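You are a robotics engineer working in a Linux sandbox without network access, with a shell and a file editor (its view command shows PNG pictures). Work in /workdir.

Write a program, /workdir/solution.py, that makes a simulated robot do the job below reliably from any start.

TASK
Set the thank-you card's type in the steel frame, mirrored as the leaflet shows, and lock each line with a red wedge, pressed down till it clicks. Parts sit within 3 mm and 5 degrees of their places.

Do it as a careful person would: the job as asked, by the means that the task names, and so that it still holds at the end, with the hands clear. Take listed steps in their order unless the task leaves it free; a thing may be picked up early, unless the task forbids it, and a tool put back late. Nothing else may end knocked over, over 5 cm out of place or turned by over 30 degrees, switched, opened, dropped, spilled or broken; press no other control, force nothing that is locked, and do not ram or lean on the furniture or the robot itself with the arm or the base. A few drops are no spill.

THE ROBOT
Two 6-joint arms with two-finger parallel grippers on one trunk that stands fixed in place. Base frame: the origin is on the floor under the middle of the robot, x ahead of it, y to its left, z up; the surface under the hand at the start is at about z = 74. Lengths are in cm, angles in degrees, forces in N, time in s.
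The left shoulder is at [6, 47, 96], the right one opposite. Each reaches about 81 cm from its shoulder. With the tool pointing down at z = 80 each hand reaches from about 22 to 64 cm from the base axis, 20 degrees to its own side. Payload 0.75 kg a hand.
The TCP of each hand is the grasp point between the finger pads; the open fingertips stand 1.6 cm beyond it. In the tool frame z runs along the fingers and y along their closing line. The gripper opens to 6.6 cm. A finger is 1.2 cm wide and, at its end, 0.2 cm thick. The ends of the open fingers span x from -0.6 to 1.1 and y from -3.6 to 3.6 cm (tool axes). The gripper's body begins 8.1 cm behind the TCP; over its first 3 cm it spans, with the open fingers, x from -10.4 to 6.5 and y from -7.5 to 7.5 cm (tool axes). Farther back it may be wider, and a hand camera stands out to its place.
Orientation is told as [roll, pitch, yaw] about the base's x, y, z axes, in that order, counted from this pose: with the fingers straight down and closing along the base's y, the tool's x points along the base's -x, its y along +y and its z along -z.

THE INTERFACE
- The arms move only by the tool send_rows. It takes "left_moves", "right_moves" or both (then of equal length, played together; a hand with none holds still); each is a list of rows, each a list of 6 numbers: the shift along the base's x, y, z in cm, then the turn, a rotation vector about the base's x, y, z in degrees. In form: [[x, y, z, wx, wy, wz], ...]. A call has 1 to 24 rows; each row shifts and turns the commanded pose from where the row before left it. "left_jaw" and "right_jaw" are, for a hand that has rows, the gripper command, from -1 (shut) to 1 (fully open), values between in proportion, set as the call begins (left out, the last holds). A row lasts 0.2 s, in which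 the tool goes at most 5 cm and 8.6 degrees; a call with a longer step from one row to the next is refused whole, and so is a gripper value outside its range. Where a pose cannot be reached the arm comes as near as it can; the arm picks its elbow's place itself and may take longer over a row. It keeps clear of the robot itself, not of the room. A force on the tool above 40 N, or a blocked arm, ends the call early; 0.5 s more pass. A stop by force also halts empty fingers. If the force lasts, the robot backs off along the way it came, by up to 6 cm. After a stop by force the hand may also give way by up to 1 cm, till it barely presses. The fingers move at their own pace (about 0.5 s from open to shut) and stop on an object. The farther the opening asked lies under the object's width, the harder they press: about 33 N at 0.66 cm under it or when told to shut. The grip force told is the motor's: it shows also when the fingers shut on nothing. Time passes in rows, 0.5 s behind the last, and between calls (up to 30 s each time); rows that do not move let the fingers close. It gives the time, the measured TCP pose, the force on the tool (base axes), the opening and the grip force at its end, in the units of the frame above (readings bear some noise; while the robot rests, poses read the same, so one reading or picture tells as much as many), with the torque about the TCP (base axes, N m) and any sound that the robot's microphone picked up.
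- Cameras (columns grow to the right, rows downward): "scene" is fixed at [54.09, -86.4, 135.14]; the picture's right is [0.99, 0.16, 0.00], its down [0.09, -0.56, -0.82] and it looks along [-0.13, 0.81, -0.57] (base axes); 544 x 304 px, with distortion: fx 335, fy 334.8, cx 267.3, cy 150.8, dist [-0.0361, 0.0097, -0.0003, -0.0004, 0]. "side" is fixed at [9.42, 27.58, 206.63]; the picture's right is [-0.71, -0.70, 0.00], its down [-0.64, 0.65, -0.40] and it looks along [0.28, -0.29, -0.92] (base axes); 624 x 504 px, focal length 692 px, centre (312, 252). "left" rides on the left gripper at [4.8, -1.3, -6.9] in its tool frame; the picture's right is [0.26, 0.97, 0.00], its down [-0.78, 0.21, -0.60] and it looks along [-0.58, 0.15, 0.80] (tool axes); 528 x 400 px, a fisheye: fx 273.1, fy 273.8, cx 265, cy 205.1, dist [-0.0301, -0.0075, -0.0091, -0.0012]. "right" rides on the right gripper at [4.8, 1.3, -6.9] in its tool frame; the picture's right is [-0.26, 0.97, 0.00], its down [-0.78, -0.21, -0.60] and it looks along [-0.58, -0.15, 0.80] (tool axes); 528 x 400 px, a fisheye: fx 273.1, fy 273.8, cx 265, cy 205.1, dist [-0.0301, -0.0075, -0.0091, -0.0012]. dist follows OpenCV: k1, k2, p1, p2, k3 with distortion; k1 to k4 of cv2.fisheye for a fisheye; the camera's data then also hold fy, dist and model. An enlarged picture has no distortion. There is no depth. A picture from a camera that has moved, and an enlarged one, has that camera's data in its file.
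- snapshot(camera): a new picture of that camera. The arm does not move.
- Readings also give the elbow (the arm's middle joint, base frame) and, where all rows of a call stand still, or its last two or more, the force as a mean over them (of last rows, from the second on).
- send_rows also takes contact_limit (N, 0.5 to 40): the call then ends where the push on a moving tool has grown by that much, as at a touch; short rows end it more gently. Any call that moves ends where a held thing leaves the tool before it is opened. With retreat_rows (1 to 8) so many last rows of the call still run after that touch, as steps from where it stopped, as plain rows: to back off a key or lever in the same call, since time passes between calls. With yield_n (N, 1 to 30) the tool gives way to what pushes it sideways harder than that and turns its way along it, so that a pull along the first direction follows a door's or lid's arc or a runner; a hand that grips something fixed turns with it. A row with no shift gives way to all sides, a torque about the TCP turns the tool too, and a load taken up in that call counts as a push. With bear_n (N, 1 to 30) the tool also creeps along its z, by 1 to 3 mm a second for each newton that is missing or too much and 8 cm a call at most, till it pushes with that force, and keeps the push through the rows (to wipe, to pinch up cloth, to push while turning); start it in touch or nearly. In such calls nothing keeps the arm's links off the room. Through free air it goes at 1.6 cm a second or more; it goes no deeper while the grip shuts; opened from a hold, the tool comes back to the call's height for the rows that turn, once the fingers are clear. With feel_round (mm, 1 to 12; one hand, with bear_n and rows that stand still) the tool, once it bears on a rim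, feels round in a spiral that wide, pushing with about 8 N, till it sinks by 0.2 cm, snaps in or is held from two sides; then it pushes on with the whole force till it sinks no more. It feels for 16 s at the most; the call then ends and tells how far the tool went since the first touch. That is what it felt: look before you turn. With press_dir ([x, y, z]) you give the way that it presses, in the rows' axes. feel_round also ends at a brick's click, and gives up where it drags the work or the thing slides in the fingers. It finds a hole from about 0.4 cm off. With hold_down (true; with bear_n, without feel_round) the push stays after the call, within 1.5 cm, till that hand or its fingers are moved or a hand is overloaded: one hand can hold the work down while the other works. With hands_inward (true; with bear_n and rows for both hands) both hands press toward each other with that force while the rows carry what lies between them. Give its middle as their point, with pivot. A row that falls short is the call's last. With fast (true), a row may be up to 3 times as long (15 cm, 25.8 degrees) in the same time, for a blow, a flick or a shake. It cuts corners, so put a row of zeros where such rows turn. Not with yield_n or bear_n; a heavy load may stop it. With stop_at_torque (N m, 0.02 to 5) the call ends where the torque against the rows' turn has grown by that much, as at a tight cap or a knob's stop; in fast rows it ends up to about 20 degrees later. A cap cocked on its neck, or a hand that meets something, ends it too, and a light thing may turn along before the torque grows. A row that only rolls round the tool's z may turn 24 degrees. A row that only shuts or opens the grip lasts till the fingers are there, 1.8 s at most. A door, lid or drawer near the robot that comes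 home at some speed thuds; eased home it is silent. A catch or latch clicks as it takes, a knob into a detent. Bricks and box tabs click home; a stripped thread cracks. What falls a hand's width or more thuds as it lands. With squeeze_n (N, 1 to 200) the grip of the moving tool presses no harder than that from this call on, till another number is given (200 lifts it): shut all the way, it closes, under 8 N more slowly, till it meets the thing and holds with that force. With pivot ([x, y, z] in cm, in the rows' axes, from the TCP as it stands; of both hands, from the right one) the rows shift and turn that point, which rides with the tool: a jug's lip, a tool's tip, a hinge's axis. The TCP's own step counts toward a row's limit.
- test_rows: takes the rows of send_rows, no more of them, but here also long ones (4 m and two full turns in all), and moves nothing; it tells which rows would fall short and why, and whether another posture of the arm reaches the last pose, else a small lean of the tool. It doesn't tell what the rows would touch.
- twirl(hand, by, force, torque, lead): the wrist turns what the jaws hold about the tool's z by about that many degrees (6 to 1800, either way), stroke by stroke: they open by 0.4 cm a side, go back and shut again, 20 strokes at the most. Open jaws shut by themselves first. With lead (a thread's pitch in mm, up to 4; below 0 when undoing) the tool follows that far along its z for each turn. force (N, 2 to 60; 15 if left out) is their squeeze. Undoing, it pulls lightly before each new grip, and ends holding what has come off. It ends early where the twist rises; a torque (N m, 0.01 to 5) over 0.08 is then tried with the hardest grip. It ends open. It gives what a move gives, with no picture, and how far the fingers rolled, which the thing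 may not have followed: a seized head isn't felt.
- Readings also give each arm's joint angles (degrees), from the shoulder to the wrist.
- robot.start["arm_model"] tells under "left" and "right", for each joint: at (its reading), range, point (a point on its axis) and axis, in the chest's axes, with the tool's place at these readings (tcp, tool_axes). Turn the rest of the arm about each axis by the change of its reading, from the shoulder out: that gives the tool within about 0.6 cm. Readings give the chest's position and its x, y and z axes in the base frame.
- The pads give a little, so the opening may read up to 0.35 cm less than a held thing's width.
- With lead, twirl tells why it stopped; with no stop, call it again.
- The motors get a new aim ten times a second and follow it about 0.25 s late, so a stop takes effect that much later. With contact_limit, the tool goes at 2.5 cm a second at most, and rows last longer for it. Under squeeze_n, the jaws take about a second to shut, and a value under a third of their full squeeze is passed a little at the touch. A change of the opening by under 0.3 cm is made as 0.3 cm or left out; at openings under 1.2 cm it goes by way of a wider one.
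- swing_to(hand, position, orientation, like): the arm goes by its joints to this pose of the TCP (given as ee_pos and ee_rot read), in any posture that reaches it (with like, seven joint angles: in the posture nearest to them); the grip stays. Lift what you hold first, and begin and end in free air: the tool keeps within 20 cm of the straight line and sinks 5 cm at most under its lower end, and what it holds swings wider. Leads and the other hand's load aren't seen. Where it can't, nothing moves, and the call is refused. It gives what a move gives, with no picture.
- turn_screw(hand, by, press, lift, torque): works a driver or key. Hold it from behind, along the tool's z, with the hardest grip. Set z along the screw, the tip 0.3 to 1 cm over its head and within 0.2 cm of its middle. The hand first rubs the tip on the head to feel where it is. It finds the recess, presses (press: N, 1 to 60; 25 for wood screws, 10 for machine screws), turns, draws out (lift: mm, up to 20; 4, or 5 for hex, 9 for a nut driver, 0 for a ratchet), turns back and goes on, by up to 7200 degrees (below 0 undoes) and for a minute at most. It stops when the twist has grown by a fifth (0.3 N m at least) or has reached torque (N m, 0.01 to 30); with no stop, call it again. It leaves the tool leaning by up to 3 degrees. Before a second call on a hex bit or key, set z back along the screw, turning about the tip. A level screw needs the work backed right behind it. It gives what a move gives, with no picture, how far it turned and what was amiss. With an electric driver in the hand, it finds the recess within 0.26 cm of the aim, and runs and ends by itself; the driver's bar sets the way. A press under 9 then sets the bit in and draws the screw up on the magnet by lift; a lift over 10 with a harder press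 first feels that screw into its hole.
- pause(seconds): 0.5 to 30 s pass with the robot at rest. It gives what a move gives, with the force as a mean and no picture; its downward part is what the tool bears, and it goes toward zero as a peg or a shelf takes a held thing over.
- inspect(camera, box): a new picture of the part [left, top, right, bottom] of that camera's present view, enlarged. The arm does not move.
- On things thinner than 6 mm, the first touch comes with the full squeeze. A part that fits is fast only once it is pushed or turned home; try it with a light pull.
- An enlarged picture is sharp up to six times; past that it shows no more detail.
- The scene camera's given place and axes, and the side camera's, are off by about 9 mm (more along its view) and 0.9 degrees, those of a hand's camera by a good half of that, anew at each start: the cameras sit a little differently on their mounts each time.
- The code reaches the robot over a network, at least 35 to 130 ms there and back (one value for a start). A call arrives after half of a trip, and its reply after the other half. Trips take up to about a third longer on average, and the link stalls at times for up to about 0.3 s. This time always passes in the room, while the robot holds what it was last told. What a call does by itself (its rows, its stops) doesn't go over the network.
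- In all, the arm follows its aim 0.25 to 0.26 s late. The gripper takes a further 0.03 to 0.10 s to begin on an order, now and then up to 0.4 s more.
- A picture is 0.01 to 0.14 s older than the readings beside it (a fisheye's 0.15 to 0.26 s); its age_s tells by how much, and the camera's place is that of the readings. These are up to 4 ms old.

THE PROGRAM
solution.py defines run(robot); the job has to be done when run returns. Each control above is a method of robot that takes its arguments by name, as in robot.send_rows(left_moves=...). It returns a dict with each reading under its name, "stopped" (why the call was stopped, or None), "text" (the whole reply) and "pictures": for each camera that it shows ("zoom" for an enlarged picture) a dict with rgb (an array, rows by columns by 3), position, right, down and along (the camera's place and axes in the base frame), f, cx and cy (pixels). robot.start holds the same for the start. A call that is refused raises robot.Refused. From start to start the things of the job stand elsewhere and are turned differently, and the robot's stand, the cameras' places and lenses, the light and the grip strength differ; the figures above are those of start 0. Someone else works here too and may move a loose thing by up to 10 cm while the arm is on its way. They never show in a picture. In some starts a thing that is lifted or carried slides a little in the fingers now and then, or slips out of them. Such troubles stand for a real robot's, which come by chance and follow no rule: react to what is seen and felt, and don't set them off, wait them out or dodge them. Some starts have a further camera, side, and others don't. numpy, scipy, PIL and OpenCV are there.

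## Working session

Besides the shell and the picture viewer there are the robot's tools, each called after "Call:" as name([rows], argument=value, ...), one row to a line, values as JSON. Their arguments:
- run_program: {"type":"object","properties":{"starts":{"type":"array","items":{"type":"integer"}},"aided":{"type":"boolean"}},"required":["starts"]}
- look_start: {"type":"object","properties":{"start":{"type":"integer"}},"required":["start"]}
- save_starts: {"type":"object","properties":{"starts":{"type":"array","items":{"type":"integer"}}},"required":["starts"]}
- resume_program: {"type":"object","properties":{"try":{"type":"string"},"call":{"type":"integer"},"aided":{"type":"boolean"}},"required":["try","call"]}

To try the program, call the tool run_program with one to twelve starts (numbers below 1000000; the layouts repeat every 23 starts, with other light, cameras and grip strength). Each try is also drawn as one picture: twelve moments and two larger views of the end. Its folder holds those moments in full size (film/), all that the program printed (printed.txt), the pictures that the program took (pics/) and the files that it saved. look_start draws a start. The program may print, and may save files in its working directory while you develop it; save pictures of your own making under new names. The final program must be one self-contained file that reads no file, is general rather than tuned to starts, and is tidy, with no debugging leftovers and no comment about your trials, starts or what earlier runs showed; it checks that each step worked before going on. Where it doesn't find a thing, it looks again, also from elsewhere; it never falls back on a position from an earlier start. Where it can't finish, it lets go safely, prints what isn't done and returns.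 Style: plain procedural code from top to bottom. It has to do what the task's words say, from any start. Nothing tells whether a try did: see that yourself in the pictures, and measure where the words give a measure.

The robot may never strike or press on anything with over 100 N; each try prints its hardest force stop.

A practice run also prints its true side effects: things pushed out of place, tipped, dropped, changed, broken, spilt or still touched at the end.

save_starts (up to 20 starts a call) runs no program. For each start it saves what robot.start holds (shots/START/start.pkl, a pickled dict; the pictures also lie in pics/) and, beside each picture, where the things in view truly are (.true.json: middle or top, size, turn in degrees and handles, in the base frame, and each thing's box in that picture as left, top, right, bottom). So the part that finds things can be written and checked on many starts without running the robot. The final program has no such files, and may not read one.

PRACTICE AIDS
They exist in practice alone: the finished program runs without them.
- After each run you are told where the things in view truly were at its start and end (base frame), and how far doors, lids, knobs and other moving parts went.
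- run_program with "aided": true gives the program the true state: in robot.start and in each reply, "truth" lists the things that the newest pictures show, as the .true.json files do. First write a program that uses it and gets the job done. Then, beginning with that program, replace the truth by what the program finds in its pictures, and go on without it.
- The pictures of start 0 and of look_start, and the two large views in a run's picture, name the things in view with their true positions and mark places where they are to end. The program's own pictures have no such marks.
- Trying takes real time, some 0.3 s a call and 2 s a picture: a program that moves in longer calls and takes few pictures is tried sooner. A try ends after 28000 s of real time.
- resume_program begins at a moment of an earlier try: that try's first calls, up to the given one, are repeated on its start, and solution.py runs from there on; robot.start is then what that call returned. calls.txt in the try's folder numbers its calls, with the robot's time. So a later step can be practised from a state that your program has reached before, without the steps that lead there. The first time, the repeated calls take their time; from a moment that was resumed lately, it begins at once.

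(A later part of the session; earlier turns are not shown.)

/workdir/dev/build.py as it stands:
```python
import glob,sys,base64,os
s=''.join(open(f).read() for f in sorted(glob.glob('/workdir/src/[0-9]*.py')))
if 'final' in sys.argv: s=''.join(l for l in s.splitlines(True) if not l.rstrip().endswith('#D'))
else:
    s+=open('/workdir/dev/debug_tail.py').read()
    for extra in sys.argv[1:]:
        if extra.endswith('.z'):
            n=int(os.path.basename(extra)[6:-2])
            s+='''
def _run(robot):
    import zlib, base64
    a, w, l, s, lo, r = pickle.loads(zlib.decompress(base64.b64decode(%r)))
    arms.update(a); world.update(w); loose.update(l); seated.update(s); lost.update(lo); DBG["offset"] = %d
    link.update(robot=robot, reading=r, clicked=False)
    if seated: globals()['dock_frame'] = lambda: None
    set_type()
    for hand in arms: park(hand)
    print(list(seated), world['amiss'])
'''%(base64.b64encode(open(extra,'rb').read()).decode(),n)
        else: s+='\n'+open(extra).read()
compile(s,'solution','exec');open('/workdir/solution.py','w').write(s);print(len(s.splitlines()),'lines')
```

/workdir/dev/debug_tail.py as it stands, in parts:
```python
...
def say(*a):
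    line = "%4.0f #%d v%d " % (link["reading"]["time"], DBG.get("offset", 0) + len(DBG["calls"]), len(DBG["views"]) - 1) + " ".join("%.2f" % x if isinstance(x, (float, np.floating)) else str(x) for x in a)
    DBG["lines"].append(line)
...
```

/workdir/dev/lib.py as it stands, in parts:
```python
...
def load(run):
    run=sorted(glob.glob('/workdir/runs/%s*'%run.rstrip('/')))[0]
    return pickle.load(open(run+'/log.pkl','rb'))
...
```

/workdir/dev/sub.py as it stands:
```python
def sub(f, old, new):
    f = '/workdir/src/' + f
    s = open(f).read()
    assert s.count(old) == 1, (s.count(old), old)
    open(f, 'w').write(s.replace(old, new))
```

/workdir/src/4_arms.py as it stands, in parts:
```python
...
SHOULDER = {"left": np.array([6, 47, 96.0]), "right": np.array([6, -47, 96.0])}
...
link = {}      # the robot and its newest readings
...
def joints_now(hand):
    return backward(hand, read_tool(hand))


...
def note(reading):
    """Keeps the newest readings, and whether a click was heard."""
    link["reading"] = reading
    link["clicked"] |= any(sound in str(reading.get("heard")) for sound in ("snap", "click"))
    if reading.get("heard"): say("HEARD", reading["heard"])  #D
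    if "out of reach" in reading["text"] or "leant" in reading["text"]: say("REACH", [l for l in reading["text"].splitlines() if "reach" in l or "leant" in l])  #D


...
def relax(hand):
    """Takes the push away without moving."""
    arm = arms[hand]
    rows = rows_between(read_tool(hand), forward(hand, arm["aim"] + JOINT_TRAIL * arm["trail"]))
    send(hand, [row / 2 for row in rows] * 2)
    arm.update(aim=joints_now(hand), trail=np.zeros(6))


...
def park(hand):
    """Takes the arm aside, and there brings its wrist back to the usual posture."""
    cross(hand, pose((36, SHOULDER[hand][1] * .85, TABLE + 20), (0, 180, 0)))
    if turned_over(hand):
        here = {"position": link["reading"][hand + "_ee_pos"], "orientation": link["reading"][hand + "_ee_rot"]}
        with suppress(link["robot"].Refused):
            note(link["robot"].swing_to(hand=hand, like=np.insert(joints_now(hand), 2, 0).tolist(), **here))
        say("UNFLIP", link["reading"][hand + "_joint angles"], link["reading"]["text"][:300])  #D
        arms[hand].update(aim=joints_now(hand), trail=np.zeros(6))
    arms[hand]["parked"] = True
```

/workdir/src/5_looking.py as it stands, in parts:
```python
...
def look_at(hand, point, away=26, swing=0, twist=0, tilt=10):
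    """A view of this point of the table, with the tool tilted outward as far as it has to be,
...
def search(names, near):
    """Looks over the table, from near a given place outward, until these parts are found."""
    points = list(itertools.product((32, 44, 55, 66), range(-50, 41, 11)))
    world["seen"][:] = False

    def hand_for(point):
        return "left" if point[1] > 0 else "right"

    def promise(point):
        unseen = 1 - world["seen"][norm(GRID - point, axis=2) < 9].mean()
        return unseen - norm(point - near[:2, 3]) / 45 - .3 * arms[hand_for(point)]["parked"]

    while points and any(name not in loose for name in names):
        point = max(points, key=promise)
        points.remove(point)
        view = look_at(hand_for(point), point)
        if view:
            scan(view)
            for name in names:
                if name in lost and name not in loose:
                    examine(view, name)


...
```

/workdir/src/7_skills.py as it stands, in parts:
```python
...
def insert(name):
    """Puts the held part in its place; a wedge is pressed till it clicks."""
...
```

```bash
cd /workdir; grep -v "sits\|^.*    " runs/026_start107/log.txt | cut -c1-220 | head -50; cat > dev/x_unflip.py <<'E'
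def set_type():
    say("before", link["reading"]["left_joint angles"], link["reading"]["right_joint angles"])
    for hand in arms:
        relax(hand)
    for hand in ("right", "left"):
        look_at(hand, (45, SHOULDER[hand][1] * .5))
        say("after", link["reading"]["left_joint angles"], link["reading"]["right_joint angles"], joints_now(hand))
E
python3 dev/build.py runs/025_start107/state_440.z dev/x_unflip.py
```

```text
 794 #503 v-1 checkpoint 503
 801 #507 v0 frame 0.78 [-0.1  -0.04 -0.31  0.23  0.02 -0.2 ]
 806 #510 v1 frame 0.80 [-0.09 -0.01  0.17  0.24  0.11  0.41]
 806 #510 v1 checkpoint 510
 811 #513 v2 frame 0.79 [ 0.01  0.03 -0.13  0.22  0.04 -0.16]
 811 #513 v2 checkpoint 513
 819 #517 v3 take wedge 2 0.96 [ 0.05  0.11  0.11 -0.02 -0.   -0.01]
 822 #519 v3 rake on [-0.04  0.01  0.09  0.12 -0.28 -0.18] [-16.8, 10.0, 5.9]
 826 #520 v3 rake off [-3.33  2.28 -0.79  0.11 -0.28  0.04] [13.5, -4.3, -8.1]
 861 #539 v8 EXAMINED wedge 2 0.98 [68.97  4.97 75.16] [-0.9   0.44 -0.01] 153.77
 861 #539 v8 plan wedge 2 5.31 left grip 180.00 51.72 to [31.15 -7.75] -120.00 12.00 27.00
 870 #542 v9 take wedge 2 0.97 [ 0.11  0.26  0.06  0.   -0.01  0.4 ]
 876 #547 v9 at grip [-0.05  0.03 -0.1  -0.26  0.51  0.09]
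 878 #548 v9 shut 3.44 5.10
 886 #553 v10 put [ 0.11 -0.15  0.1  -0.35  0.32  0.13]
 924 #572 v15 EXAMINED wedge 2 0.92 [31.09 -7.96 73.75] [ 0.01 -0.02  1.  ] 60.52
 941 #579 v16 at grip [-0.13 -0.01 -0.14 -0.03  0.18  0.3 ]
 942 #580 v16 shut 3.44 5.00
 952 #584 v17 held wedge 2 0.94 [-0.01  0.08 -0.2  -0.46 -0.03  0.05]
 967 #596 v18 held wedge 2 0.90 [ 0.03  0.02 -0.06 -0.1  -0.17 -0.22]
 967 #596 v18 frame 0.53 [ 0.02 -0.08  0.02  0.28 -0.01  0.08]
 967 #596 v18 IN wedge 2 [ 0.04 -0.02  0.03  0.23 -0.28  0.02] False
 968 #597 v18 press 12 [-0.01  0.   -0.04  0.01 -0.09 -0.24] [7.6, 4.7, 13.1] False
 970 #598 v18 HEARD snap
 970 #598 v18 press 16 [ 0.02  0.01 -0.13 -0.09 -0.18 -0.28] [8.4, 6.8, 13.7] True
 974 #602 v18 checkpoint 602
 979 #605 v19 frame 0.83 [-0.14  0.07 -0.31  0.13 -0.   -0.18]
 989 #610 v19 shove [ 0.21 -0.24  0.33  0.21 -0.52 -1.5 ] [-9.0, -14.2, 3.8]
 998 #616 v20 frame 0.83 [ 0.04  0.12 -0.04  0.1   0.03 -1.41]
1006 #620 v20 shove [-0.59  1.04  0.34  0.82 -0.29  1.23] [-20.2, -8.3, 2.1]
1012 #625 v21 frame 0.82 [-0.15  0.1  -0.05  0.18 -0.03  1.43]
1020 #631 v23 frame 0.79 [-0.08 -0.04  0.2   0.25  0.02  0.25]
1745 lines
```

Call:
resume_program(try="025_start107", call=440)

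```text
start 107: the program ran to its end; ended at 847 s after 14 calls; force stops 0; side effects: none; picture: runs/027_start107/film.png
truly, at the start (base frame, cm): letter t block middle [54.0, -31.5, 75.2], turned -51.0 degrees; letter h block middle [36.3, -1.1, 75.2], turned 86.0 degrees; letter a block middle [56.1, -49.8, 75.2], turned -118.0 degrees; letter n block middle [37.8, 11.2, 75.2], turned 32.0 degrees; letter k block middle [63.3, -32.5, 75.2], turned -82.0 degrees; flower block middle [61.8, 8.2, 75.2], turned 166.0 degrees; letter y block middle [44.7, -0.4, 75.2], turned 98.0 degrees; letter o block middle [44.5, -41.1, 75.2], turned -77.0 degrees; letter u block middle [53.1, 2.1, 75.2], turned -104.0 degrees; heart block middle [43.6, -34.1, 75.2], turned -63.0 degrees; locking wedge middle [38.2, -20.3, 75.4], turned -73.0 degrees; locking wedge middle [62.9, 1.3, 75.4], turned -6.0 degrees; letter e block middle [56.5, 16.5, 75.2], turned 82.0 degrees; printing frame middle [54.5, -15.0, 74.8], turned -90.0 degrees; letter l block middle [56.5, -39.0, 75.2], turned -85.0 degrees
truly, at the end (base frame, cm): letter t block middle [78.5, -30.1, 75.2], turned 14.0 degrees; letter h block middle [36.3, -1.1, 75.2], turned 86.0 degrees; letter a block middle [56.1, -49.8, 75.2], turned -118.0 degrees; letter n block middle [37.8, 11.2, 75.2], turned 32.0 degrees; letter k block middle [68.7, -31.8, 75.2], turned -85.0 degrees; flower block middle [61.8, 8.2, 75.2], turned 166.0 degrees; letter y block middle [44.7, -0.4, 75.2], turned 98.0 degrees; letter o block middle [44.5, -41.1, 75.2], turned -77.0 degrees; letter u block middle [53.1, 2.1, 75.2], turned -104.0 degrees; heart block middle [43.6, -34.1, 75.2], turned -63.0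 degrees; locking wedge middle [37.0, -19.5, 75.4], turned 90.0 degrees; locking wedge middle [62.9, 1.3, 75.4], turned -6.0 degrees; letter l block middle [56.5, -39.0, 75.2], turned -85.0 degrees; paper pad middle [59.0, 39.0, 74.6], turned -95.0 degrees; printing frame middle [49.9, -17.6, 74.8], turned -89.0 degrees; letter e block middle [56.5, 16.5, 75.2], turned 82.0 degrees
[] []
calls 14 views 2 real 267 sim 847.0 troubles 0
```

```bash
cd /workdir; cut -c1-420 runs/027_start107/log.txt; python3 dev/build.py runs/022_start107/state_114.z dev/x_far.py
```

```text
 825 #440 v-1 before [14.5, -34.4, 0.0, 142.8, 0.8, 62.4, -3.0] [18.8, 4.7, 0.0, 116.7, -174.9, -48.3, 175.0]
 830 #444 v-1 REACH ['right hand out of reach, approached as far as the arm can: row 2 (row 2: joint 4, 6 at its end (1 is at the shoulder); short by 2.1 cm and 6.0 degrees)']
 835 #445 v-1 UNFLIP [19.2, 6.1, 0.0, 116.6, 4.5, 48.9, -4.0] time: 834.8
left_ee_pos: [35.87, 40.46, 93.36]
left_ee_rot: [0.8, 2.2, 1.8]
left_contact_force: [-5.4, 1.3, -0.4]
left_wrist_torque: [-0.07, 0.09, -0.04]
left_gripper_width: 6.61
left_gripper_force: 0.0
left_joint angles: [12.5, -3.0, 0.0, 118.6, -0.2, 66.8, 14.3]
left_elbow: [10.32, 46.1, 126.3]
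ri
 838 #448 v0 after [12.5, -3.0, 0.0, 118.6, -0.2, 66.8, 14.3] [26.9, 6.5, 0.0, 115.6, 2.9, 48.0, -3.0] [ 26.9    6.34 115.65   2.95  47.98  -3.06]
 843 #452 v1 after [28.4, 5.4, 0.0, 116.0, 1.5, 50.2, -2.1] [13.1, -5.2, 0.0, 119.1, 0.8, 65.0, 14.5] [-28.37   5.25 116.14  -1.5   50.14   1.98]
1778 lines
```

```bash
cd /workdir; python3 - <<'E'
import sys; sys.path.insert(0,'dev')
from sub import sub
sub('4_arms.py','''        here = {"position": link["reading"][hand + "_ee_pos"], "orientation": link["reading"][hand + "_ee_rot"]}
        with suppress(link["robot"].Refused):
            note(link["robot"].swing_to(hand=hand, like=np.insert(joints_now(hand), 2, 0).tolist(), **here))
        say("UNFLIP", link["reading"][hand + "_joint angles"], link["reading"]["text"][:300])  #D
''','''        position, orientation, q = (link["reading"][hand + key] for key in ("_ee_pos", "_ee_rot", "_joint angles"))
        with suppress(link["robot"].Refused):
            note(link["robot"].swing_to(hand=hand, position=position, orientation=orientation,
                                        like=[*q[:4], 0, -q[5], 0]))
        say("UNFLIP", link["reading"][hand + "_joint angles"])  #D
''')
E
python3 dev/build.py runs/022_start107/state_114.z dev/x_far.py
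```

```text
1779 lines
```

Call:
resume_program(try="022_start107", call=114)

```text
start 107: the program ran to its end; ended at 2231 s after 1306 calls; force stops 0; side effects: none; picture: runs/028_start107/film.png
truly, at the start (base frame, cm): letter t block middle [54.0, -31.5, 75.2], turned -51.0 degrees; letter h block middle [36.3, -1.1, 75.2], turned 86.0 degrees; letter a block middle [56.1, -49.8, 75.2], turned -118.0 degrees; letter n block middle [37.8, 11.2, 75.2], turned 32.0 degrees; letter k block middle [63.3, -32.5, 75.2], turned -82.0 degrees; flower block middle [61.8, 8.2, 75.2], turned 166.0 degrees; letter y block middle [44.7, -0.4, 75.2], turned 98.0 degrees; letter o block middle [44.5, -41.1, 75.2], turned -77.0 degrees; letter u block middle [53.1, 2.1, 75.2], turned -104.0 degrees; heart block middle [43.6, -34.1, 75.2], turned -63.0 degrees; locking wedge middle [38.2, -20.3, 75.4], turned -73.0 degrees; locking wedge middle [62.9, 1.3, 75.4], turned -6.0 degrees; letter e block middle [56.5, 16.5, 75.2], turned 82.0 degrees; printing frame middle [54.5, -15.0, 74.8], turned -90.0 degrees; letter l block middle [56.5, -39.0, 75.2], turned -85.0 degrees
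truly, at the end (base frame, cm): letter t block middle [54.9, -22.1, 75.8], turned -89.0 degrees; letter h block middle [54.9, -19.3, 75.8], turned -89.0 degrees; letter a block middle [54.9, -16.2, 75.8], turned -89.0 degrees; letter n block middle [54.8, -13.2, 75.8], turned 91.0 degrees; letter k block middle [54.7, -10.3, 75.8], turned -89.0 degrees; flower block middle [72.3, 10.1, 75.2], turned 137.0 degrees; letter y block middle [44.7, -0.4, 75.2], turned 98.0 degrees; letter o block middle [44.5, -41.1, 75.2], turned -77.0 degrees; letter u block middle [53.1, 2.1, 75.2], turned -104.0 degrees; heart block middle [43.6, -34.1, 75.2], turned -63.0 degrees; locking wedge middle [79.9, -29.3, 75.4], turned -45.0 degrees; locking wedge middle [62.9, 1.3, 75.4], turned -6.0 degrees; letter l block middle [56.5, -39.0, 75.2], turned -85.0 degrees; paper pad middle [59.0, 39.0, 74.6], turned -95.0 degrees; printing frame middle [53.5, -15.0, 74.8], turned -89.0 degrees; letter e block middle [56.5, 16.5, 75.2], turned 82.0 degrees
Trouble: K is not where it was.
Trouble: no hand can reach flower.
Trouble: no hand can reach flower.
Trouble: no hand can reach flower.
Trouble: no hand can reach flower.
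Trouble: no hand can reach flower.
Trouble: no hand can reach flower.
Trouble: wedge 1 was not found.
Trouble: wedge 1 was not found.
Trouble: wedge 1 was not found.
Trouble: wedge 1 was not found.
Trouble: wedge 1 was not found.
Trouble: wedge 1 was not found.
['T', 'H', 'A', 'N', 'K'] []
calls 1306 views 295 real 1481 sim 2231.4 troubles 13
```

```bash
cd /workdir; grep  "PUSHED\|FOUND\|rake\|TROUBLE\|plan\|EXAMINED\|UNFLIP" runs/028_start107/log.txt | cut -c1-220 | head -90
```

```text
 202 #114 v-1 plan wedge 1 0.40 right grip 0.00 0.00 to [ 37. -20.] -90.29 0.00 0.00
 277 #156 v4 PUSHED T right 73.37 [12.2, 57.2, 0.0, 56.0, 1.3, 20.4, 1.3]
 288 #162 v6 plan T 6.36 right grip 0.00 50.99 to [ 37. -26.] -90.29 0.00 51.00
 387 #224 v14 PUSHED H left 73.55 [29.8, 57.7, 0.0, 55.7, 1.6, 20.3, -0.7]
 393 #227 v15 plan H 8.59 left grip 180.00 51.00 to [ 37. -14.] 89.71 0.00 51.00
 503 #295 v23 PUSHED A right 73.71 [12.2, 57.9, 0.0, 55.8, 2.2, 19.3, -0.5]
 515 #304 v26 EXAMINED A 0.88 [ 79.59 -29.67  74.1 ] [ 0.05 -0.    1.  ] 13.19
 515 #304 v26 plan A 7.09 right grip 0.00 53.33 to [ 37. -26.] -90.29 0.00 56.00
 625 #377 v34 PUSHED N left 74.07 [29.9, 58.7, 0.0, 54.5, 1.6, 19.2, -0.2]
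 631 #380 v35 plan N 9.34 left grip 180.00 56.00 to [ 37. -14.] 89.71 0.00 56.00
 742 #448 v43 PUSHED K right 73.44 [12.3, 57.6, 0.0, 55.8, 1.9, 20.4, 0.7]
 754 #457 v46 EXAMINED K 0.92 [ 79.7  -30.08  74.12] [0.05 0.   1.  ] -77.32
 754 #457 v46 plan K 7.66 right grip 90.00 53.27 to [39. -4.] -105.29 0.00 56.00
 759 #460 v47 TROUBLE set_part ('K',) K is not where it was
 778 #474 v50 EXAMINED K 0.92 [ 79.7  -30.06  74.1 ] [ 0.04 -0.    1.  ] -77.45
 778 #474 v50 plan K 7.65 right grip 90.00 53.78 to [39. -4.] -105.29 0.00 56.00
 887 #546 v59 PUSHED flower left 74.26 [30.1, 59.3, 0.0, 53.3, 0.9, 20.3, 0.5]
 893 #549 v60 TROUBLE set_part ('flower',) no hand can reach flower
 899 #554 v60 TROUBLE set_part ('flower',) no hand can reach flower
 905 #559 v60 TROUBLE set_part ('flower',) no hand can reach flower
 912 #564 v60 TROUBLE set_part ('flower',) no hand can reach flower
 918 #569 v60 TROUBLE set_part ('flower',) no hand can reach flower
 925 #574 v60 TROUBLE set_part ('flower',) no hand can reach flower
 976 #604 v62 PUSHED wedge 1 right 74.09 [12.2, 58.7, 0.0, 53.6, 1.8, 19.6, 0.4]
 988 #613 v65 EXAMINED wedge 1 0.98 [ 80.11 -29.33  73.94] [ 0.05 -0.02  1.  ] -44.28
 997 #619 v66 rake on [ 0.16 -0.04  0.28  0.12 -0.45 -0.46] [-9.8, -3.7, 4.3]
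1000 #620 v66 rake off [-3.85 -0.57 -0.71  0.06 -0.23  0.36] [16.0, 5.6, -7.8]
1016 #632 v69 EXAMINED wedge 1 0.98 [ 80.05 -29.33  73.99] [0.06 0.   1.  ] -45.09
1025 #638 v70 rake on [ 0.08 -0.05  0.28 -0.01 -0.36 -0.05] [-15.3, -4.3, 4.6]
1028 #639 v70 rake off [-3.63 -0.82 -0.58  0.34 -0.09 -0.12] [15.0, 5.5, -8.9]
1044 #651 v73 EXAMINED wedge 1 0.98 [ 80.06 -29.32  73.97] [0.06 0.   1.  ] -45.19
1052 #656 v74 rake on [-0.03  0.11 -0.02  0.14 -0.22  0.27] [-17.7, -3.2, 5.2]
1055 #657 v74 rake off [-3.87 -0.65 -0.78  0.16 -0.01  0.22] [16.9, 3.5, -7.2]
1070 #669 v77 EXAMINED wedge 1 0.98 [ 80.09 -29.27  74.  ] [0.06 0.01 1.  ] -45.29
1078 #674 v78 rake on [ 0.14 -0.16  0.21  0.33 -0.31 -0.6 ] [-6.9, -1.3, 4.5]
1082 #675 v78 rake off [-3.62 -0.65 -0.79  0.46 -0.07 -0.09] [16.6, 6.4, -6.7]
1098 #687 v81 EXAMINED wedge 1 0.98 [ 80.23 -29.19  73.93] [ 0.05 -0.01  1.  ] 135.39
1107 #693 v82 rake on [-0.01  0.11  0.06 -0.04  0.14 -0.04] [-18.9, -2.0, 6.3]
1111 #694 v82 rake off [-3.92 -0.93 -0.77  0.35  0.13 -0.22] [16.3, 2.7, -7.4]
1127 #706 v85 EXAMINED wedge 1 0.98 [ 80.26 -29.16  73.94] [ 0.05 -0.01  1.  ] 135.19
1137 #712 v86 rake on [ 0.16  0.07  0.54  0.2  -0.62  0.08] [0.8, 1.4, 2.8]
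1140 #713 v86 rake off [-3.98 -0.82 -0.85  0.33  0.34 -0.08] [16.5, 2.7, -7.2]
1149 #719 v87 EXAMINED wedge 1 0.00 [ 79.88 -29.2   73.6 ] [0.01 0.03 1.  ] 134.65
1310 #821 v120 TROUBLE set_part ('wedge 1',) wedge 1 was not found
1484 #934 v154 TROUBLE set_part ('wedge 1',) wedge 1 was not found
1658 #1047 v188 TROUBLE set_part ('wedge 1',) wedge 1 was not found
1832 #1160 v222 TROUBLE set_part ('wedge 1',) wedge 1 was not found
2005 #1273 v256 TROUBLE set_part ('wedge 1',) wedge 1 was not found
2178 #1386 v290 TROUBLE set_part ('wedge 1',) wedge 1 was not found
```

```bash
cd /workdir; ls shots | head -40; ls shots/0 shots/0/pics 2>/dev/null; python3 - <<'E'
import json,glob
f=glob.glob('/workdir/shots/*/pics/*scene*true.json')[0]
print(open(f).read()[:800])
E
```

```text
0
1
10
11
12
13
14
15
16
17
18
19
2
20
21
22
3
4
5
6
7
8
9
shots/0:
pics
start.pkl

shots/0/pics:
000_left.json
000_left.png
000_left.true.json
000_right.json
000_right.png
000_right.true.json
000_scene.json
000_scene.png
000_scene.true.json
000_side.json
000_side.png
000_side.true.json
{"time_s": 0.0, "things": [{"name": "letter t block", "centre": [57.0, -20.2, 75.2], "size": [2.6, 3.6, 2.3], "yaw": -59.0, "tilt": 0, "foot_top_z": [74.0, 76.3], "box": [236, 143, 251, 157]}, {"name": "letter h block", "centre": [39.7, 7.7, 75.2], "size": [3.0, 3.6, 2.3], "yaw": 63.0, "tilt": 0, "foot_top_z": [74.0, 76.3], "box": [281, 227, 304, 251]}, {"name": "letter a block", "centre": [66.0, -37.2, 75.2], "size": [3.1, 3.6, 2.3], "yaw": -92.0, "tilt": 0, "foot_top_z": [74.0, 76.3], "box": [221, 108, 236, 121]}, {"name": "letter n block", "centre": [52.5, 17.7, 75.2], "size": [2.9, 3.6, 2.3], "yaw": -5.0, "tilt": 0, "foot_top_z": [74.0, 76.3], "box": [209, 255, 230, 280]}, {"name": "letter k block", "centre": [64.1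, -18.3, 75.2], "size": [2.8, 3.6, 2.3], "yaw": -102.0, "tilt": 0, "foot
```

```bash
cd /workdir; cat src/2_shapes.py src/3_vision.py
```

```text
# ------------------------------------------------------------------------------ shapes
# A shape is a table of points on its edges. Each row holds the point, the edge's direction, the
# normals of the two faces that meet there, and the mix of colours in which the shape stands out.

WARM, COOL, DARK, PAPER, RED, GREY = range(6)
MIXES = np.float32([[1, -.6, -.4], [-1, .2, .6], [-.5, -.5, 0], [0, -1.5, .7], [.8, -1.2, .4]])


def loft(lower, upper, mix, hollow=False, step=0.25):
    """The edges of the convex body, or hollow, between two rings of corners."""
    lower, upper = np.array(lower, float), np.array(upper, float)
    middle = np.r_[lower, upper].mean(0)

    def normal(a, b, c):
        n = np.cross(b - a, c - a)
        return n / norm(n) * np.sign(n @ (a - middle))

    sides = [normal(lower[i - 1], lower[i], upper[i]) * (-1 if hollow else 1) for i in range(len(lower))]
    edges = [(ring[i - 1], ring[i], normal(*ring[:3]), side)
             for ring in (lower, upper) for i, side in enumerate(sides)]
    if not hollow:
        edges += [(lower[i - 1], upper[i - 1], sides[i - 1], side) for i, side in enumerate(sides)]
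    rows = []
    for a, b, first, second in edges:
        count = max(1, round(norm(b - a) / step))
        for t in (np.arange(count) + .5) / count:
            rows.append([*(a + t * (b - a)), *(b - a) / norm(b - a), *first, *second, mix])
    return np.array(rows)


def rectangle(width, length, z, x=0.0, y=0.0):
    return [(x + i * width / 2, y + j * length / 2, z) for i, j in ((-1, -1), (1, -1), (1, 1), (-1, 1))]


def glyph_picture(name):
    """The glyph at 100 pixels to the cm, with y growing downward."""
    picture = np.zeros((501, 501), np.uint8)
    for line in STROKES.get(name, ()):
        cv2.polylines(picture, [np.int32(np.round(np.array(line) * 100 + 250))], False, 1, round(200 * STROKE))
    for x, y, radius in DISCS.get(name, ()):
        cv2.circle(picture, (round(100 * x + 250), round(100 * y + 250)), round(100 * radius), 1, -1)
    return picture


def glyph_edges(name, step=25):
    picture = glyph_picture(name)
    soft = cv2.GaussianBlur(np.float32(picture), (0, 0), 3)
    down, across = np.gradient(soft)
    rows = []
    for contour in cv2.findContours(picture, cv2.RETR_LIST, cv2.CHAIN_APPROX_NONE)[0]:
        for u, v in contour[::step, 0]:
            out = -np.array([across[v, u], down[v, u], 0]) / (np.hypot(across[v, u], down[v, u]) + 1e-9)
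            for z, up in ((FACE_HEIGHT, 1), (BLOCK_HEIGHT, -1)):
                rows.append([u / 100 - 2.5, v / 100 - 2.5, z, -out[1], out[0], 0, 0, 0, up, *out,
                             RED if name == "heart" else COOL])
    return np.array(rows)


def part_corners(name):
    """The part's two end faces."""
    half, foot = WIDTH[name] / 2, WEDGE_FOOT / 2
    profile = [(half, 0), (half, BLOCK_HEIGHT)]
    if name in WEDGES:
        profile = [(foot, 0), (half, WEDGE_TAPER), (half, WEDGE_HEIGHT)]
    profile += [(-x, z) for x, z in profile[::-1]]
    return [[(x, side * PART_LENGTH / 2, z) for x, z in profile] for side in (-1, 1)]


def finger_corners(opening, side, z):
    """A finger's cross-section in the tool's axes; its tip is at z = 1.6."""
    back = 1.6 - z
    thickness = .18 + .335 * back
    return rectangle(1 + .555 * back, thickness, z, .15 - .075 * back,
                     side * (opening / 2 + .097 * back + thickness / 2))


def placed(shape, where):
    directions = shape[:, 3:12].reshape(-1, 3) @ where[:3, :3].T
    return np.c_[apply(where, shape[:, :3]), directions.reshape(-1, 9), shape[:, 12]]


def body(name, where):
    return apply(where, np.reshape(part_corners(name), (-1, 3)))


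def size_of(name):
    return np.array([WIDTH[name], PART_LENGTH, WEDGE_HEIGHT if name in WEDGES else FACE_HEIGHT])


def middle_of(name):
    return pose((0, 0, size_of(name)[2] / 2))


def underside(name, where):
    """Axes, in the part's own, at the middle of the face that it lies on."""
    face = max(FACES, key=lambda face: (where @ face)[2, 2])
    return middle_of(name) @ face @ pose((0, 0, -abs(face[:3, 2] @ size_of(name)) / 2))


def laid(name, where):
    """The part's pose once it has settled on the table."""
    base = underside(name, where)
    return on_table(*(where @ base)[:2, 3], heading(where @ base)) @ inv(base)


FACES = [spin(), spin(x=90), spin(x=-90), spin(y=90), spin(y=-90), spin(x=180)]
BODIES = {name: loft(*part_corners(name), RED if name in WEDGES else WARM) for name in WIDTH}
GLYPHS = {name: glyph_edges(name) for name in WIDTH if name not in WEDGES}
SHAPES = {name: np.r_[BODIES[name], GLYPHS[name]] if name in GLYPHS else BODIES[name] for name in WIDTH}
TOPS = {name: GLYPHS.get(name, shape[shape[:, 2] > WEDGE_HEIGHT - .7]) for name, shape in BODIES.items()}
FRAME_SHAPE = np.concatenate(
    [loft(*(rectangle(FRAME_LENGTH, FRAME_DEPTH, z) for z in (FLOOR, FRAME_HEIGHT)), GREY, step=.4)]
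    + [loft(*(rectangle(SLOT_LENGTH, SLOT_WIDTH, z, y=y) for z in (FLOOR, FRAME_HEIGHT)), PAPER, True, .4)
       for y in LINES])

# ------------------------------------------------------------------------------ fitting outlines
# A view is a hand camera's picture, with "camera" (its pose), "mixes" and "hidden" added.


def project(view, points):
    """The fisheye's pixels for points in the camera's axes."""
    off_axis = np.hypot(points[..., 0], points[..., 1]) + 1e-9
    angle = np.minimum(np.arctan2(off_axis, points[..., 2]), 1.25)
    scale = angle * np.polyval([*view["dist"][::-1], 1], angle ** 2) / off_axis
    return points[..., :2] * scale[..., None] * (view["f"], view["fy"]) + (view["cx"], view["cy"])


def pixels(view, points):
    return project(view, apply(inv(view["camera"]), points))


def sample(image, where, outside=0):
    where = np.float32(where)
    return cv2.remap(image, where[..., 0], where[..., 1], cv2.INTER_LINEAR, borderValue=outside)


def cover(view, corners, margin=3):
    """The pixels that a convex body takes up."""
    ends = np.reshape(corners, (-1, 3))
    points = np.concatenate([(1 - t) * ends[:, None] + t * ends for t in (0, .25, .5)]).reshape(-1, 3)
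    hull = cv2.convexHull(np.int32(np.round(pixels(view, points))))
    mask = cv2.fillConvexPoly(np.zeros(view["rgb"].shape[:2], np.uint8), hull, 1)
    return cv2.dilate(mask, np.ones((2 * margin + 1,) * 2, np.uint8)) > 0


def outline(view, shape, where, hidden):
    """The shape's rows on its visible outline: their points, pixels, outward directions in the
    picture, and how many pixels each goes outward for a shift of the point."""
    camera = view["camera"]
    points = apply(where, shape[:, :3])
    rays = (points - camera[:3, 3]) @ where[:3, :3]
    rows = np.flatnonzero(((shape[:, 6:9] * rays).sum(1) < 0) != ((shape[:, 9:12] * rays).sum(1) < 0))
    nudged = pixels(view, points[rows, None] + 1e-3 * np.r_[np.zeros((1, 3)), np.eye(3)])
    spots, slopes = nudged[:, 0], (nudged[:, 1:] - nudged[:, :1]) * 1e3
    along = np.einsum("ni,nij->nj", shape[rows, 3:6] @ where[:3, :3].T, slopes)
    outward = along[:, ::-1] * (1, -1) / (norm(along, axis=1, keepdims=True) + 1e-9)
    gain = np.einsum("nij,nj->ni", slopes, outward)
    sign = np.sign((gain * ((shape[rows, 6:9] + shape[rows, 9:12]) @ where[:3, :3].T)).sum(1, keepdims=True))
    u, v = np.clip(np.round(spots).astype(int), 0, np.array(hidden.shape[::-1]) - 1).T
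    seen = ~hidden[v, u]
    return rows[seen], points[rows][seen], spots[seen], (outward * sign)[seen], (gain * sign)[seen]


def nearest_edges(view, spots, outward, mix, reach):
    """How far outward of each spot the best edge lies, and how strong it is."""
    steps = np.arange(-reach - 1.5, reach + 1.6, .5)
    each = np.arange(len(spots))
    profile = sample(view["mixes"], spots[:, None] + steps[:, None] * outward[:, None])[each, :, mix]
    drop, steps = profile[:, :-4] - profile[:, 4:], steps[3:-3]
    before, here, after = drop[:, :-2], drop[:, 1:-1], drop[:, 2:]
    peaks = here * ((here >= before) & (here >= after))
    best = np.argmax(np.minimum(peaks, 25 + peaks / 4) * (1 - .5 * (steps / reach) ** 2), 1)
    before, here, after = before[each, best], here[each, best], after[each, best]
    shift = .25 * (before - after) / np.minimum(before - 2 * here + after, -1e-6)
    return steps[best] + np.clip(shift, -.5, .5), peaks[each, best]


def fit(view, shape, guess, doubt, hidden=None, reaches=(8, 6, 4, 3, 2, 2)):
    """The pose near the guess at which the shape's outline lies on the picture's edges, and the
    share of the outline that does. doubt tells how far each of the six figures may be off."""
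    hidden = view["hidden"] if hidden is None else hidden
    stiffness = np.diag(4 / np.square(doubt))
    where = guess
    for reach in reaches:
        rows, points, spots, outward, gain = outline(view, shape, where, hidden)
        if len(rows) < 14:
            return guess, 0.0
        offsets, strength = nearest_edges(view, spots, outward, shape[rows, 12].astype(int), reach)
        slopes = np.c_[gain, np.radians(np.cross(points - where[:3, 3], gain))]
        strayed, step = difference(where, guess), np.zeros(6)
        for spread in (.6, .4, .3, .3):
            weight = np.clip((strength - 3) / 15, 0, 1) / (1 + ((offsets - slopes @ step) / (spread * reach)) ** 2) ** 2
            step = np.linalg.solve(slopes.T @ (slopes * weight[:, None]) + stiffness,
                                   slopes.T @ (weight * offsets) - stiffness @ strayed)
        where = moved(where, step)
    return where, np.mean((strength > 5) / (1 + ((offsets - slopes @ step) / 1.1) ** 4))


def best_fit(view, shape, guesses, doubt, enough=.85, **options):
    """The best fit from several guesses; the first that is good enough ends the search."""
    best = None, -1
    for guess in guesses:
        best = max(best, fit(view, shape, guess, doubt, **options), key=lambda result: result[1])
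        if best[1] >= enough:
            break
    return best


def shape_seen(view, name, where):
    """A part's shape, without its glyph where that is turned away or seen edge on."""
    ray = apply(inv(where), view["camera"][:3, 3]) - (0, 0, FACE_HEIGHT)
    return SHAPES[name] if ray[2] > .25 * norm(ray) else BODIES[name]


def around(guess, *choices):
    """The guess moved by every mix of these choices for the six figures, the nearest first."""
    steps = sorted(itertools.product(*choices, *[(0,)] * (6 - len(choices))), key=np.count_nonzero)
    return [moved(guess, np.array(step, float)) for step in steps]


# ------------------------------------------------------------------------------ finding things

CELL = 0.2
GRID = np.stack(np.meshgrid(np.arange(18, 84, CELL), np.arange(-64, 52, CELL), indexing="ij"), -1)
STANDING = (2, 2, .6, .2, .2, 20)


def ramp(values, low, high):
    return np.clip((values - low) / (high - low), 0, 1)


def colour_maps(view):
    """How much each pixel looks like wood, a wedge, the table and steel."""
    red, green, blue = np.moveaxis(view["rgb"], 2, 0)
    warmth = (red - green) / (red + 20)
    greenness = (green - np.maximum(red, blue)) / (green + 20)
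    return np.stack([ramp(red - blue, 18, 45) * ramp(warmth, .02, .1) * ramp(warmth, .46, .36),
                     ramp(warmth, .36, .46),
                     ramp(greenness, .03, .06) * ramp(green - blue, 6, 14),
                     ramp(green, 115, 85) * ramp(np.abs(red - blue) + np.abs(green - blue), 45, 25)], -1)


def from_above(view, image, height, limit=50):
    """The image laid on the grid at this height over the table; unseen cells are not numbers."""
    points = np.dstack([GRID, np.full(GRID.shape[:2], TABLE + height)])
    rays = points - view["camera"][:3, 3]
    where = pixels(view, points)
    result = sample(image, where)
    steep = -rays[..., 2] > norm(rays[..., :2], axis=2) / np.tan(np.radians(limit))
    result[(sample(np.float32(view["hidden"]), where, 1) > 0) | ~steep] = np.nan
    return result


def stencil(picture, yaw, scale, size):
    """A picture with that many pixels to the cm, turned by yaw and laid on grid cells."""
    offsets = (np.arange(size) - size // 2) * CELL
    points = np.stack(np.meshgrid(offsets, offsets, indexing="ij"), -1) @ spin(z=yaw)[:2, :2]
    soft = cv2.GaussianBlur(np.float32(picture), (0, 0), scale * CELL / 2.5)
    return sample(soft, points * scale + len(picture) // 2)


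def block_stencils():
    """For each block and yaw, the cells of its top and the pattern of bare wood on them."""
    labels, tops, patterns = [], [], []
    for name in GLYPHS:
        glyph = glyph_picture(name)[2::4, 2::4]
        face = np.zeros_like(glyph)
        half = round(12.5 * WIDTH[name]) - 2
        face[20:105, 62 - half:63 + half] = 1
        for yaw in range(0, 180 if name in SYMMETRIC else 360, 10):
            top, wood = stencil(face, yaw, 25, 23).ravel(), 1 - stencil(glyph, yaw, 25, 23).ravel()
            top /= top.sum()
            wood -= top @ wood
            labels.append((name, yaw))
            tops.append(top)
            patterns.append(top * wood / np.sqrt(top @ wood ** 2))
    return labels, np.array(tops).T, np.array(patterns).T


STENCIL_LABELS, STENCIL_TOPS, STENCIL_PATTERNS = block_stencils()


def find_blocks(view, colours):
    """The upright blocks in view, as (score, name, pose)."""
    light = np.minimum(.8 * view["rgb"][..., 0], view["rgb"][..., 1]) * (.3 + .7 * colours[..., 0])
    above = from_above(view, np.dstack([colours[..., :2], light]), FACE_HEIGHT - .05)
    whole = cv2.erode(np.uint8(~np.isnan(above[..., 0])), np.ones((15, 15), np.uint8), borderValue=0) > 0
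    above = np.nan_to_num(above)
    cells = np.argwhere(whole & (cv2.blur(above[..., 0], (13, 13)) > .3))
    windows = np.lib.stride_tricks.sliding_window_view(np.pad(above[..., 2], 11), (23, 23))
    windows = windows[cells[:, 0], cells[:, 1]].reshape(len(cells), 23 * 23)
    spread = np.sqrt(np.maximum(windows ** 2 @ STENCIL_TOPS - (windows @ STENCIL_TOPS) ** 2, 100))
    scores = windows @ STENCIL_PATTERNS / spread
    red_middle = cv2.blur(above[..., 1], (5, 5))[cells[:, 0], cells[:, 1]] > .35
    scores *= red_middle[:, None] == [name == "heart" for name, _ in STENCIL_LABELS]
    found = []
    while len(cells) and scores.max() > .62:
        near = norm(cells - cells[scores.max(1).argmax()], axis=1) * CELL
        local, tried = scores[near < .9], {}
        for index in np.argsort(-local.max(0))[:12]:
            name, yaw = STENCIL_LABELS[index]
            alike = any(name == other and abs((yaw - at + 180) % 360 - 180) < 25 for other, at in tried)
            if len(tried) < 4 and not alike:
                spot = GRID[tuple(cells[near < .9][local[:, index].argmax()])]
                where, share = fit(view, SHAPES[name], on_table(*spot, yaw), STANDING, reaches=(4, 3, 3, 2, 2))
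                tried[name, yaw] = share, local[:, index].max(), name, where
        share, match, name, where = max(tried.values(), key=lambda entry: entry[0] + entry[1])
        if share > .65 and share + match > 1.45:
            found.append((share + match, name, where))
        cells, scores = cells[near > 2], scores[near > 2]
    return found


def find_wedges(view, colours):
    """The upright wedges in view, as (score, name, pose); the two are alike."""
    red = from_above(view, np.ascontiguousarray(colours[..., 1]), WEDGE_HEIGHT / 2)
    _, _, stats, middles = cv2.connectedComponentsWithStats(np.uint8(np.nan_to_num(red) > .5))
    found = []
    for area, (j, i) in zip(stats[1:, 4] * CELL ** 2, middles[1:]):
        if 5.5 < area < 28:
            guesses = [on_table(*GRID[round(i), round(j)], yaw) for yaw in range(0, 180, 20)]
            where, share = best_fit(view, SHAPES[WEDGES[0]], guesses, STANDING, enough=.95)
            if share > .75:
                found.append((share, WEDGES[0], where))
    return found


def spot_frame(view):
    """Guesses at the frame's pose from one picture alone."""
    above = np.nan_to_num(from_above(view, colour_maps(view), FRAME_HEIGHT, 60))
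    steel = cv2.resize(above[..., 3] - .5 * above[..., 2], None, fx=.5, fy=.5, interpolation=cv2.INTER_AREA)
    plan = np.zeros((301, 301), np.float32)
    for depth, length, y, value in ((FRAME_DEPTH + 3, FRAME_LENGTH + 3, 0, -1), (FRAME_DEPTH, FRAME_LENGTH, 0, 1),
                                    *((SLOT_WIDTH, SLOT_LENGTH, y, -.5) for y in LINES)):
        cv2.fillConvexPoly(plan, np.int32(np.array(rectangle(length, depth, 0, y=y))[:, :2] * 10 + 150), value)
    matches = {yaw: cv2.filter2D(steel, -1, stencil(plan, yaw, 20, 73)) for yaw in range(-180, 0, 6)}
    yaw = max(matches, key=lambda key: matches[key].max())
    i, j = np.unravel_index(matches[yaw].argmax(), steel.shape)
    return around(on_table(*GRID[2 * i, 2 * j], yaw), (0, .8, -.8), (0, .8, -.8), (0, 1.5, -1.5))


def find_frame(view):
    return best_fit(view, FRAME_SHAPE, spot_frame(view), (2, 2, 2, 4, 4, 6), reaches=(10, 8, 6, 5, 4, 3, 2, 2))
```

```bash
cd /workdir; python3 - <<'E'
import json,glob,numpy as np,re
rng=np.random.default_rng(0)
S=np.array([[6,47],[6,-47.]])
P=[];names=[]
for s in range(23):
    th={}
    for f in glob.glob(f'shots/{s}/pics/*true.json'):
        for t in json.load(open(f))['things']:
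            if ('block' in t['name'] or 'wedge' in t['name']) and t['name'] not in('letter l block','letter e block'): th[(t['name'],tuple(t['centre']))]=t
    p=np.array([t['centre'][:2] for t in th.values()]);P.append(p)
    r=np.linalg.norm(p[:,None]-S,axis=2).min(1)
    print(s,len(p),'max r %.1f'%r.max(), 'max x',p[:,0].max())
P=np.concatenate(P)
a=rng.uniform(0,2*np.pi,(len(P),400));d=rng.uniform(5,10,(len(P),400))
Q=P[:,None]+np.stack([np.cos(a),np.sin(a)],-1)*d[...,None]
r=np.linalg.norm(Q[:,:,None]-S,axis=3).min(2)
for lim in (73,74,75,75.4,76,77,78,79): print(lim,(r>lim).mean())
E
grep -h "is not where it was\|take .*" runs/02[012]_*/log.txt | grep -c TROUBLE
```

```text
0 12 max r 72.6 max x 65.1
1 12 max r 72.8 max x 70.0
2 12 max r 67.5 max x 63.7
3 12 max r 68.6 max x 66.1
4 12 max r 68.6 max x 67.8
5 12 max r 70.7 max x 66.9
6 12 max r 70.0 max x 67.3
7 12 max r 65.6 max x 63.0
8 12 max r 73.2 max x 67.8
9 12 max r 67.5 max x 62.5
10 12 max r 70.6 max x 66.8
11 12 max r 63.9 max x 66.2
12 12 max r 69.6 max x 68.8
13 12 max r 70.6 max x 69.4
14 12 max r 73.1 max x 70.0
15 12 max r 73.0 max x 63.3
16 12 max r 67.8 max x 65.9
17 12 max r 72.2 max x 74.5
18 12 max r 69.6 max x 66.4
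19 12 max r 69.2 max x 66.7
20 12 max r 70.8 max x 70.1
21 12 max r 73.3 max x 65.4
22 12 max r 66.6 max x 63.4
73 0.042690217391304346
74 0.033125
75 0.025362318840579712
75.4 0.022228260869565218
76 0.018233695652173913
77 0.012490942028985508
78 0.00789855072463768
79 0.0044565217391304346
14
```

```bash
cd /workdir; python3 - <<'E'
import sys; sys.path.insert(0,'dev')
from sub import sub
sub('5_looking.py','itertools.product((32, 44, 55, 66), range(-50, 41, 11))','itertools.product((32, 44, 55, 66, 75), range(-50, 41, 11))')
E
python3 dev/build.py; cat dev/sum.py
```

```text
1728 lines
import sys,glob,re,numpy as np
np.set_printoptions(precision=2,suppress=True,linewidth=200)
def vec(l):
    m=re.search(r'\[([^\]]*)\]',l);return np.array(m.group(1).replace(',',' ').split(),float)
for r in sorted(f for a in sys.argv[1:] for f in glob.glob('/workdir/runs/%s*'%a)):
    try: lines=open(r+'/log.txt').read().splitlines()
    except Exception: print(r,'no log');continue
    print('==',r.split('/')[-1]);sh={};forces=[];last=0;plans=0
    for l in lines:
        w=l.split()
        if len(w)<4: continue
        if 'Trouble' in l or 'Error' in l: print('   ',l[:150]);continue
        if not w[1].startswith('#'): continue
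        k=w[3];show=False
        if k in('take','held','frame'):
            s=float(re.search(r' (-?\d\.\d\d) \[',l).group(1));sh.setdefault(k,[]).append(s);v=vec(l)
            if len(v)==6: show=s<(.5 if k=='frame' else .62) or abs(v[:3]).max()>(.9 if k!='held' else .35) or abs(v[3:]).max()>5
        elif k=='IN': v=vec(l);show=abs(v[:3]).max()>.3
        elif k=='sits':
            s=float(re.search(r' (-?\d\.\d\d) \[',l).group(1));sh.setdefault(k,[]).append(s);v=vec(l);show=s<.68 or abs(v[:3]).max()>.3 or abs(v[3:]).max()>3
        elif k=='press': last=w[4]
        elif k=='HEARD':
            if 'snap' in l: forces.append(last);last=0
            else: show=True
        elif k=='plan': plans+=1;show=float(re.search(r' (\d+\.\d\d) ',l).group(1))>4
        elif k in('at','put'): show=abs(vec(l)[:3]).max()>.5
        elif k in ('ready','down','wall','floor','slid','borne','docked?','checkpoint','part','shut','dock','shove','rail','mount'): pass
        else: show=True
        if show: print('  ',l[:150])
    print('   min shares',{k:min(v) for k,v in sh.items()},'snap after',forces,'moves',plans)
```

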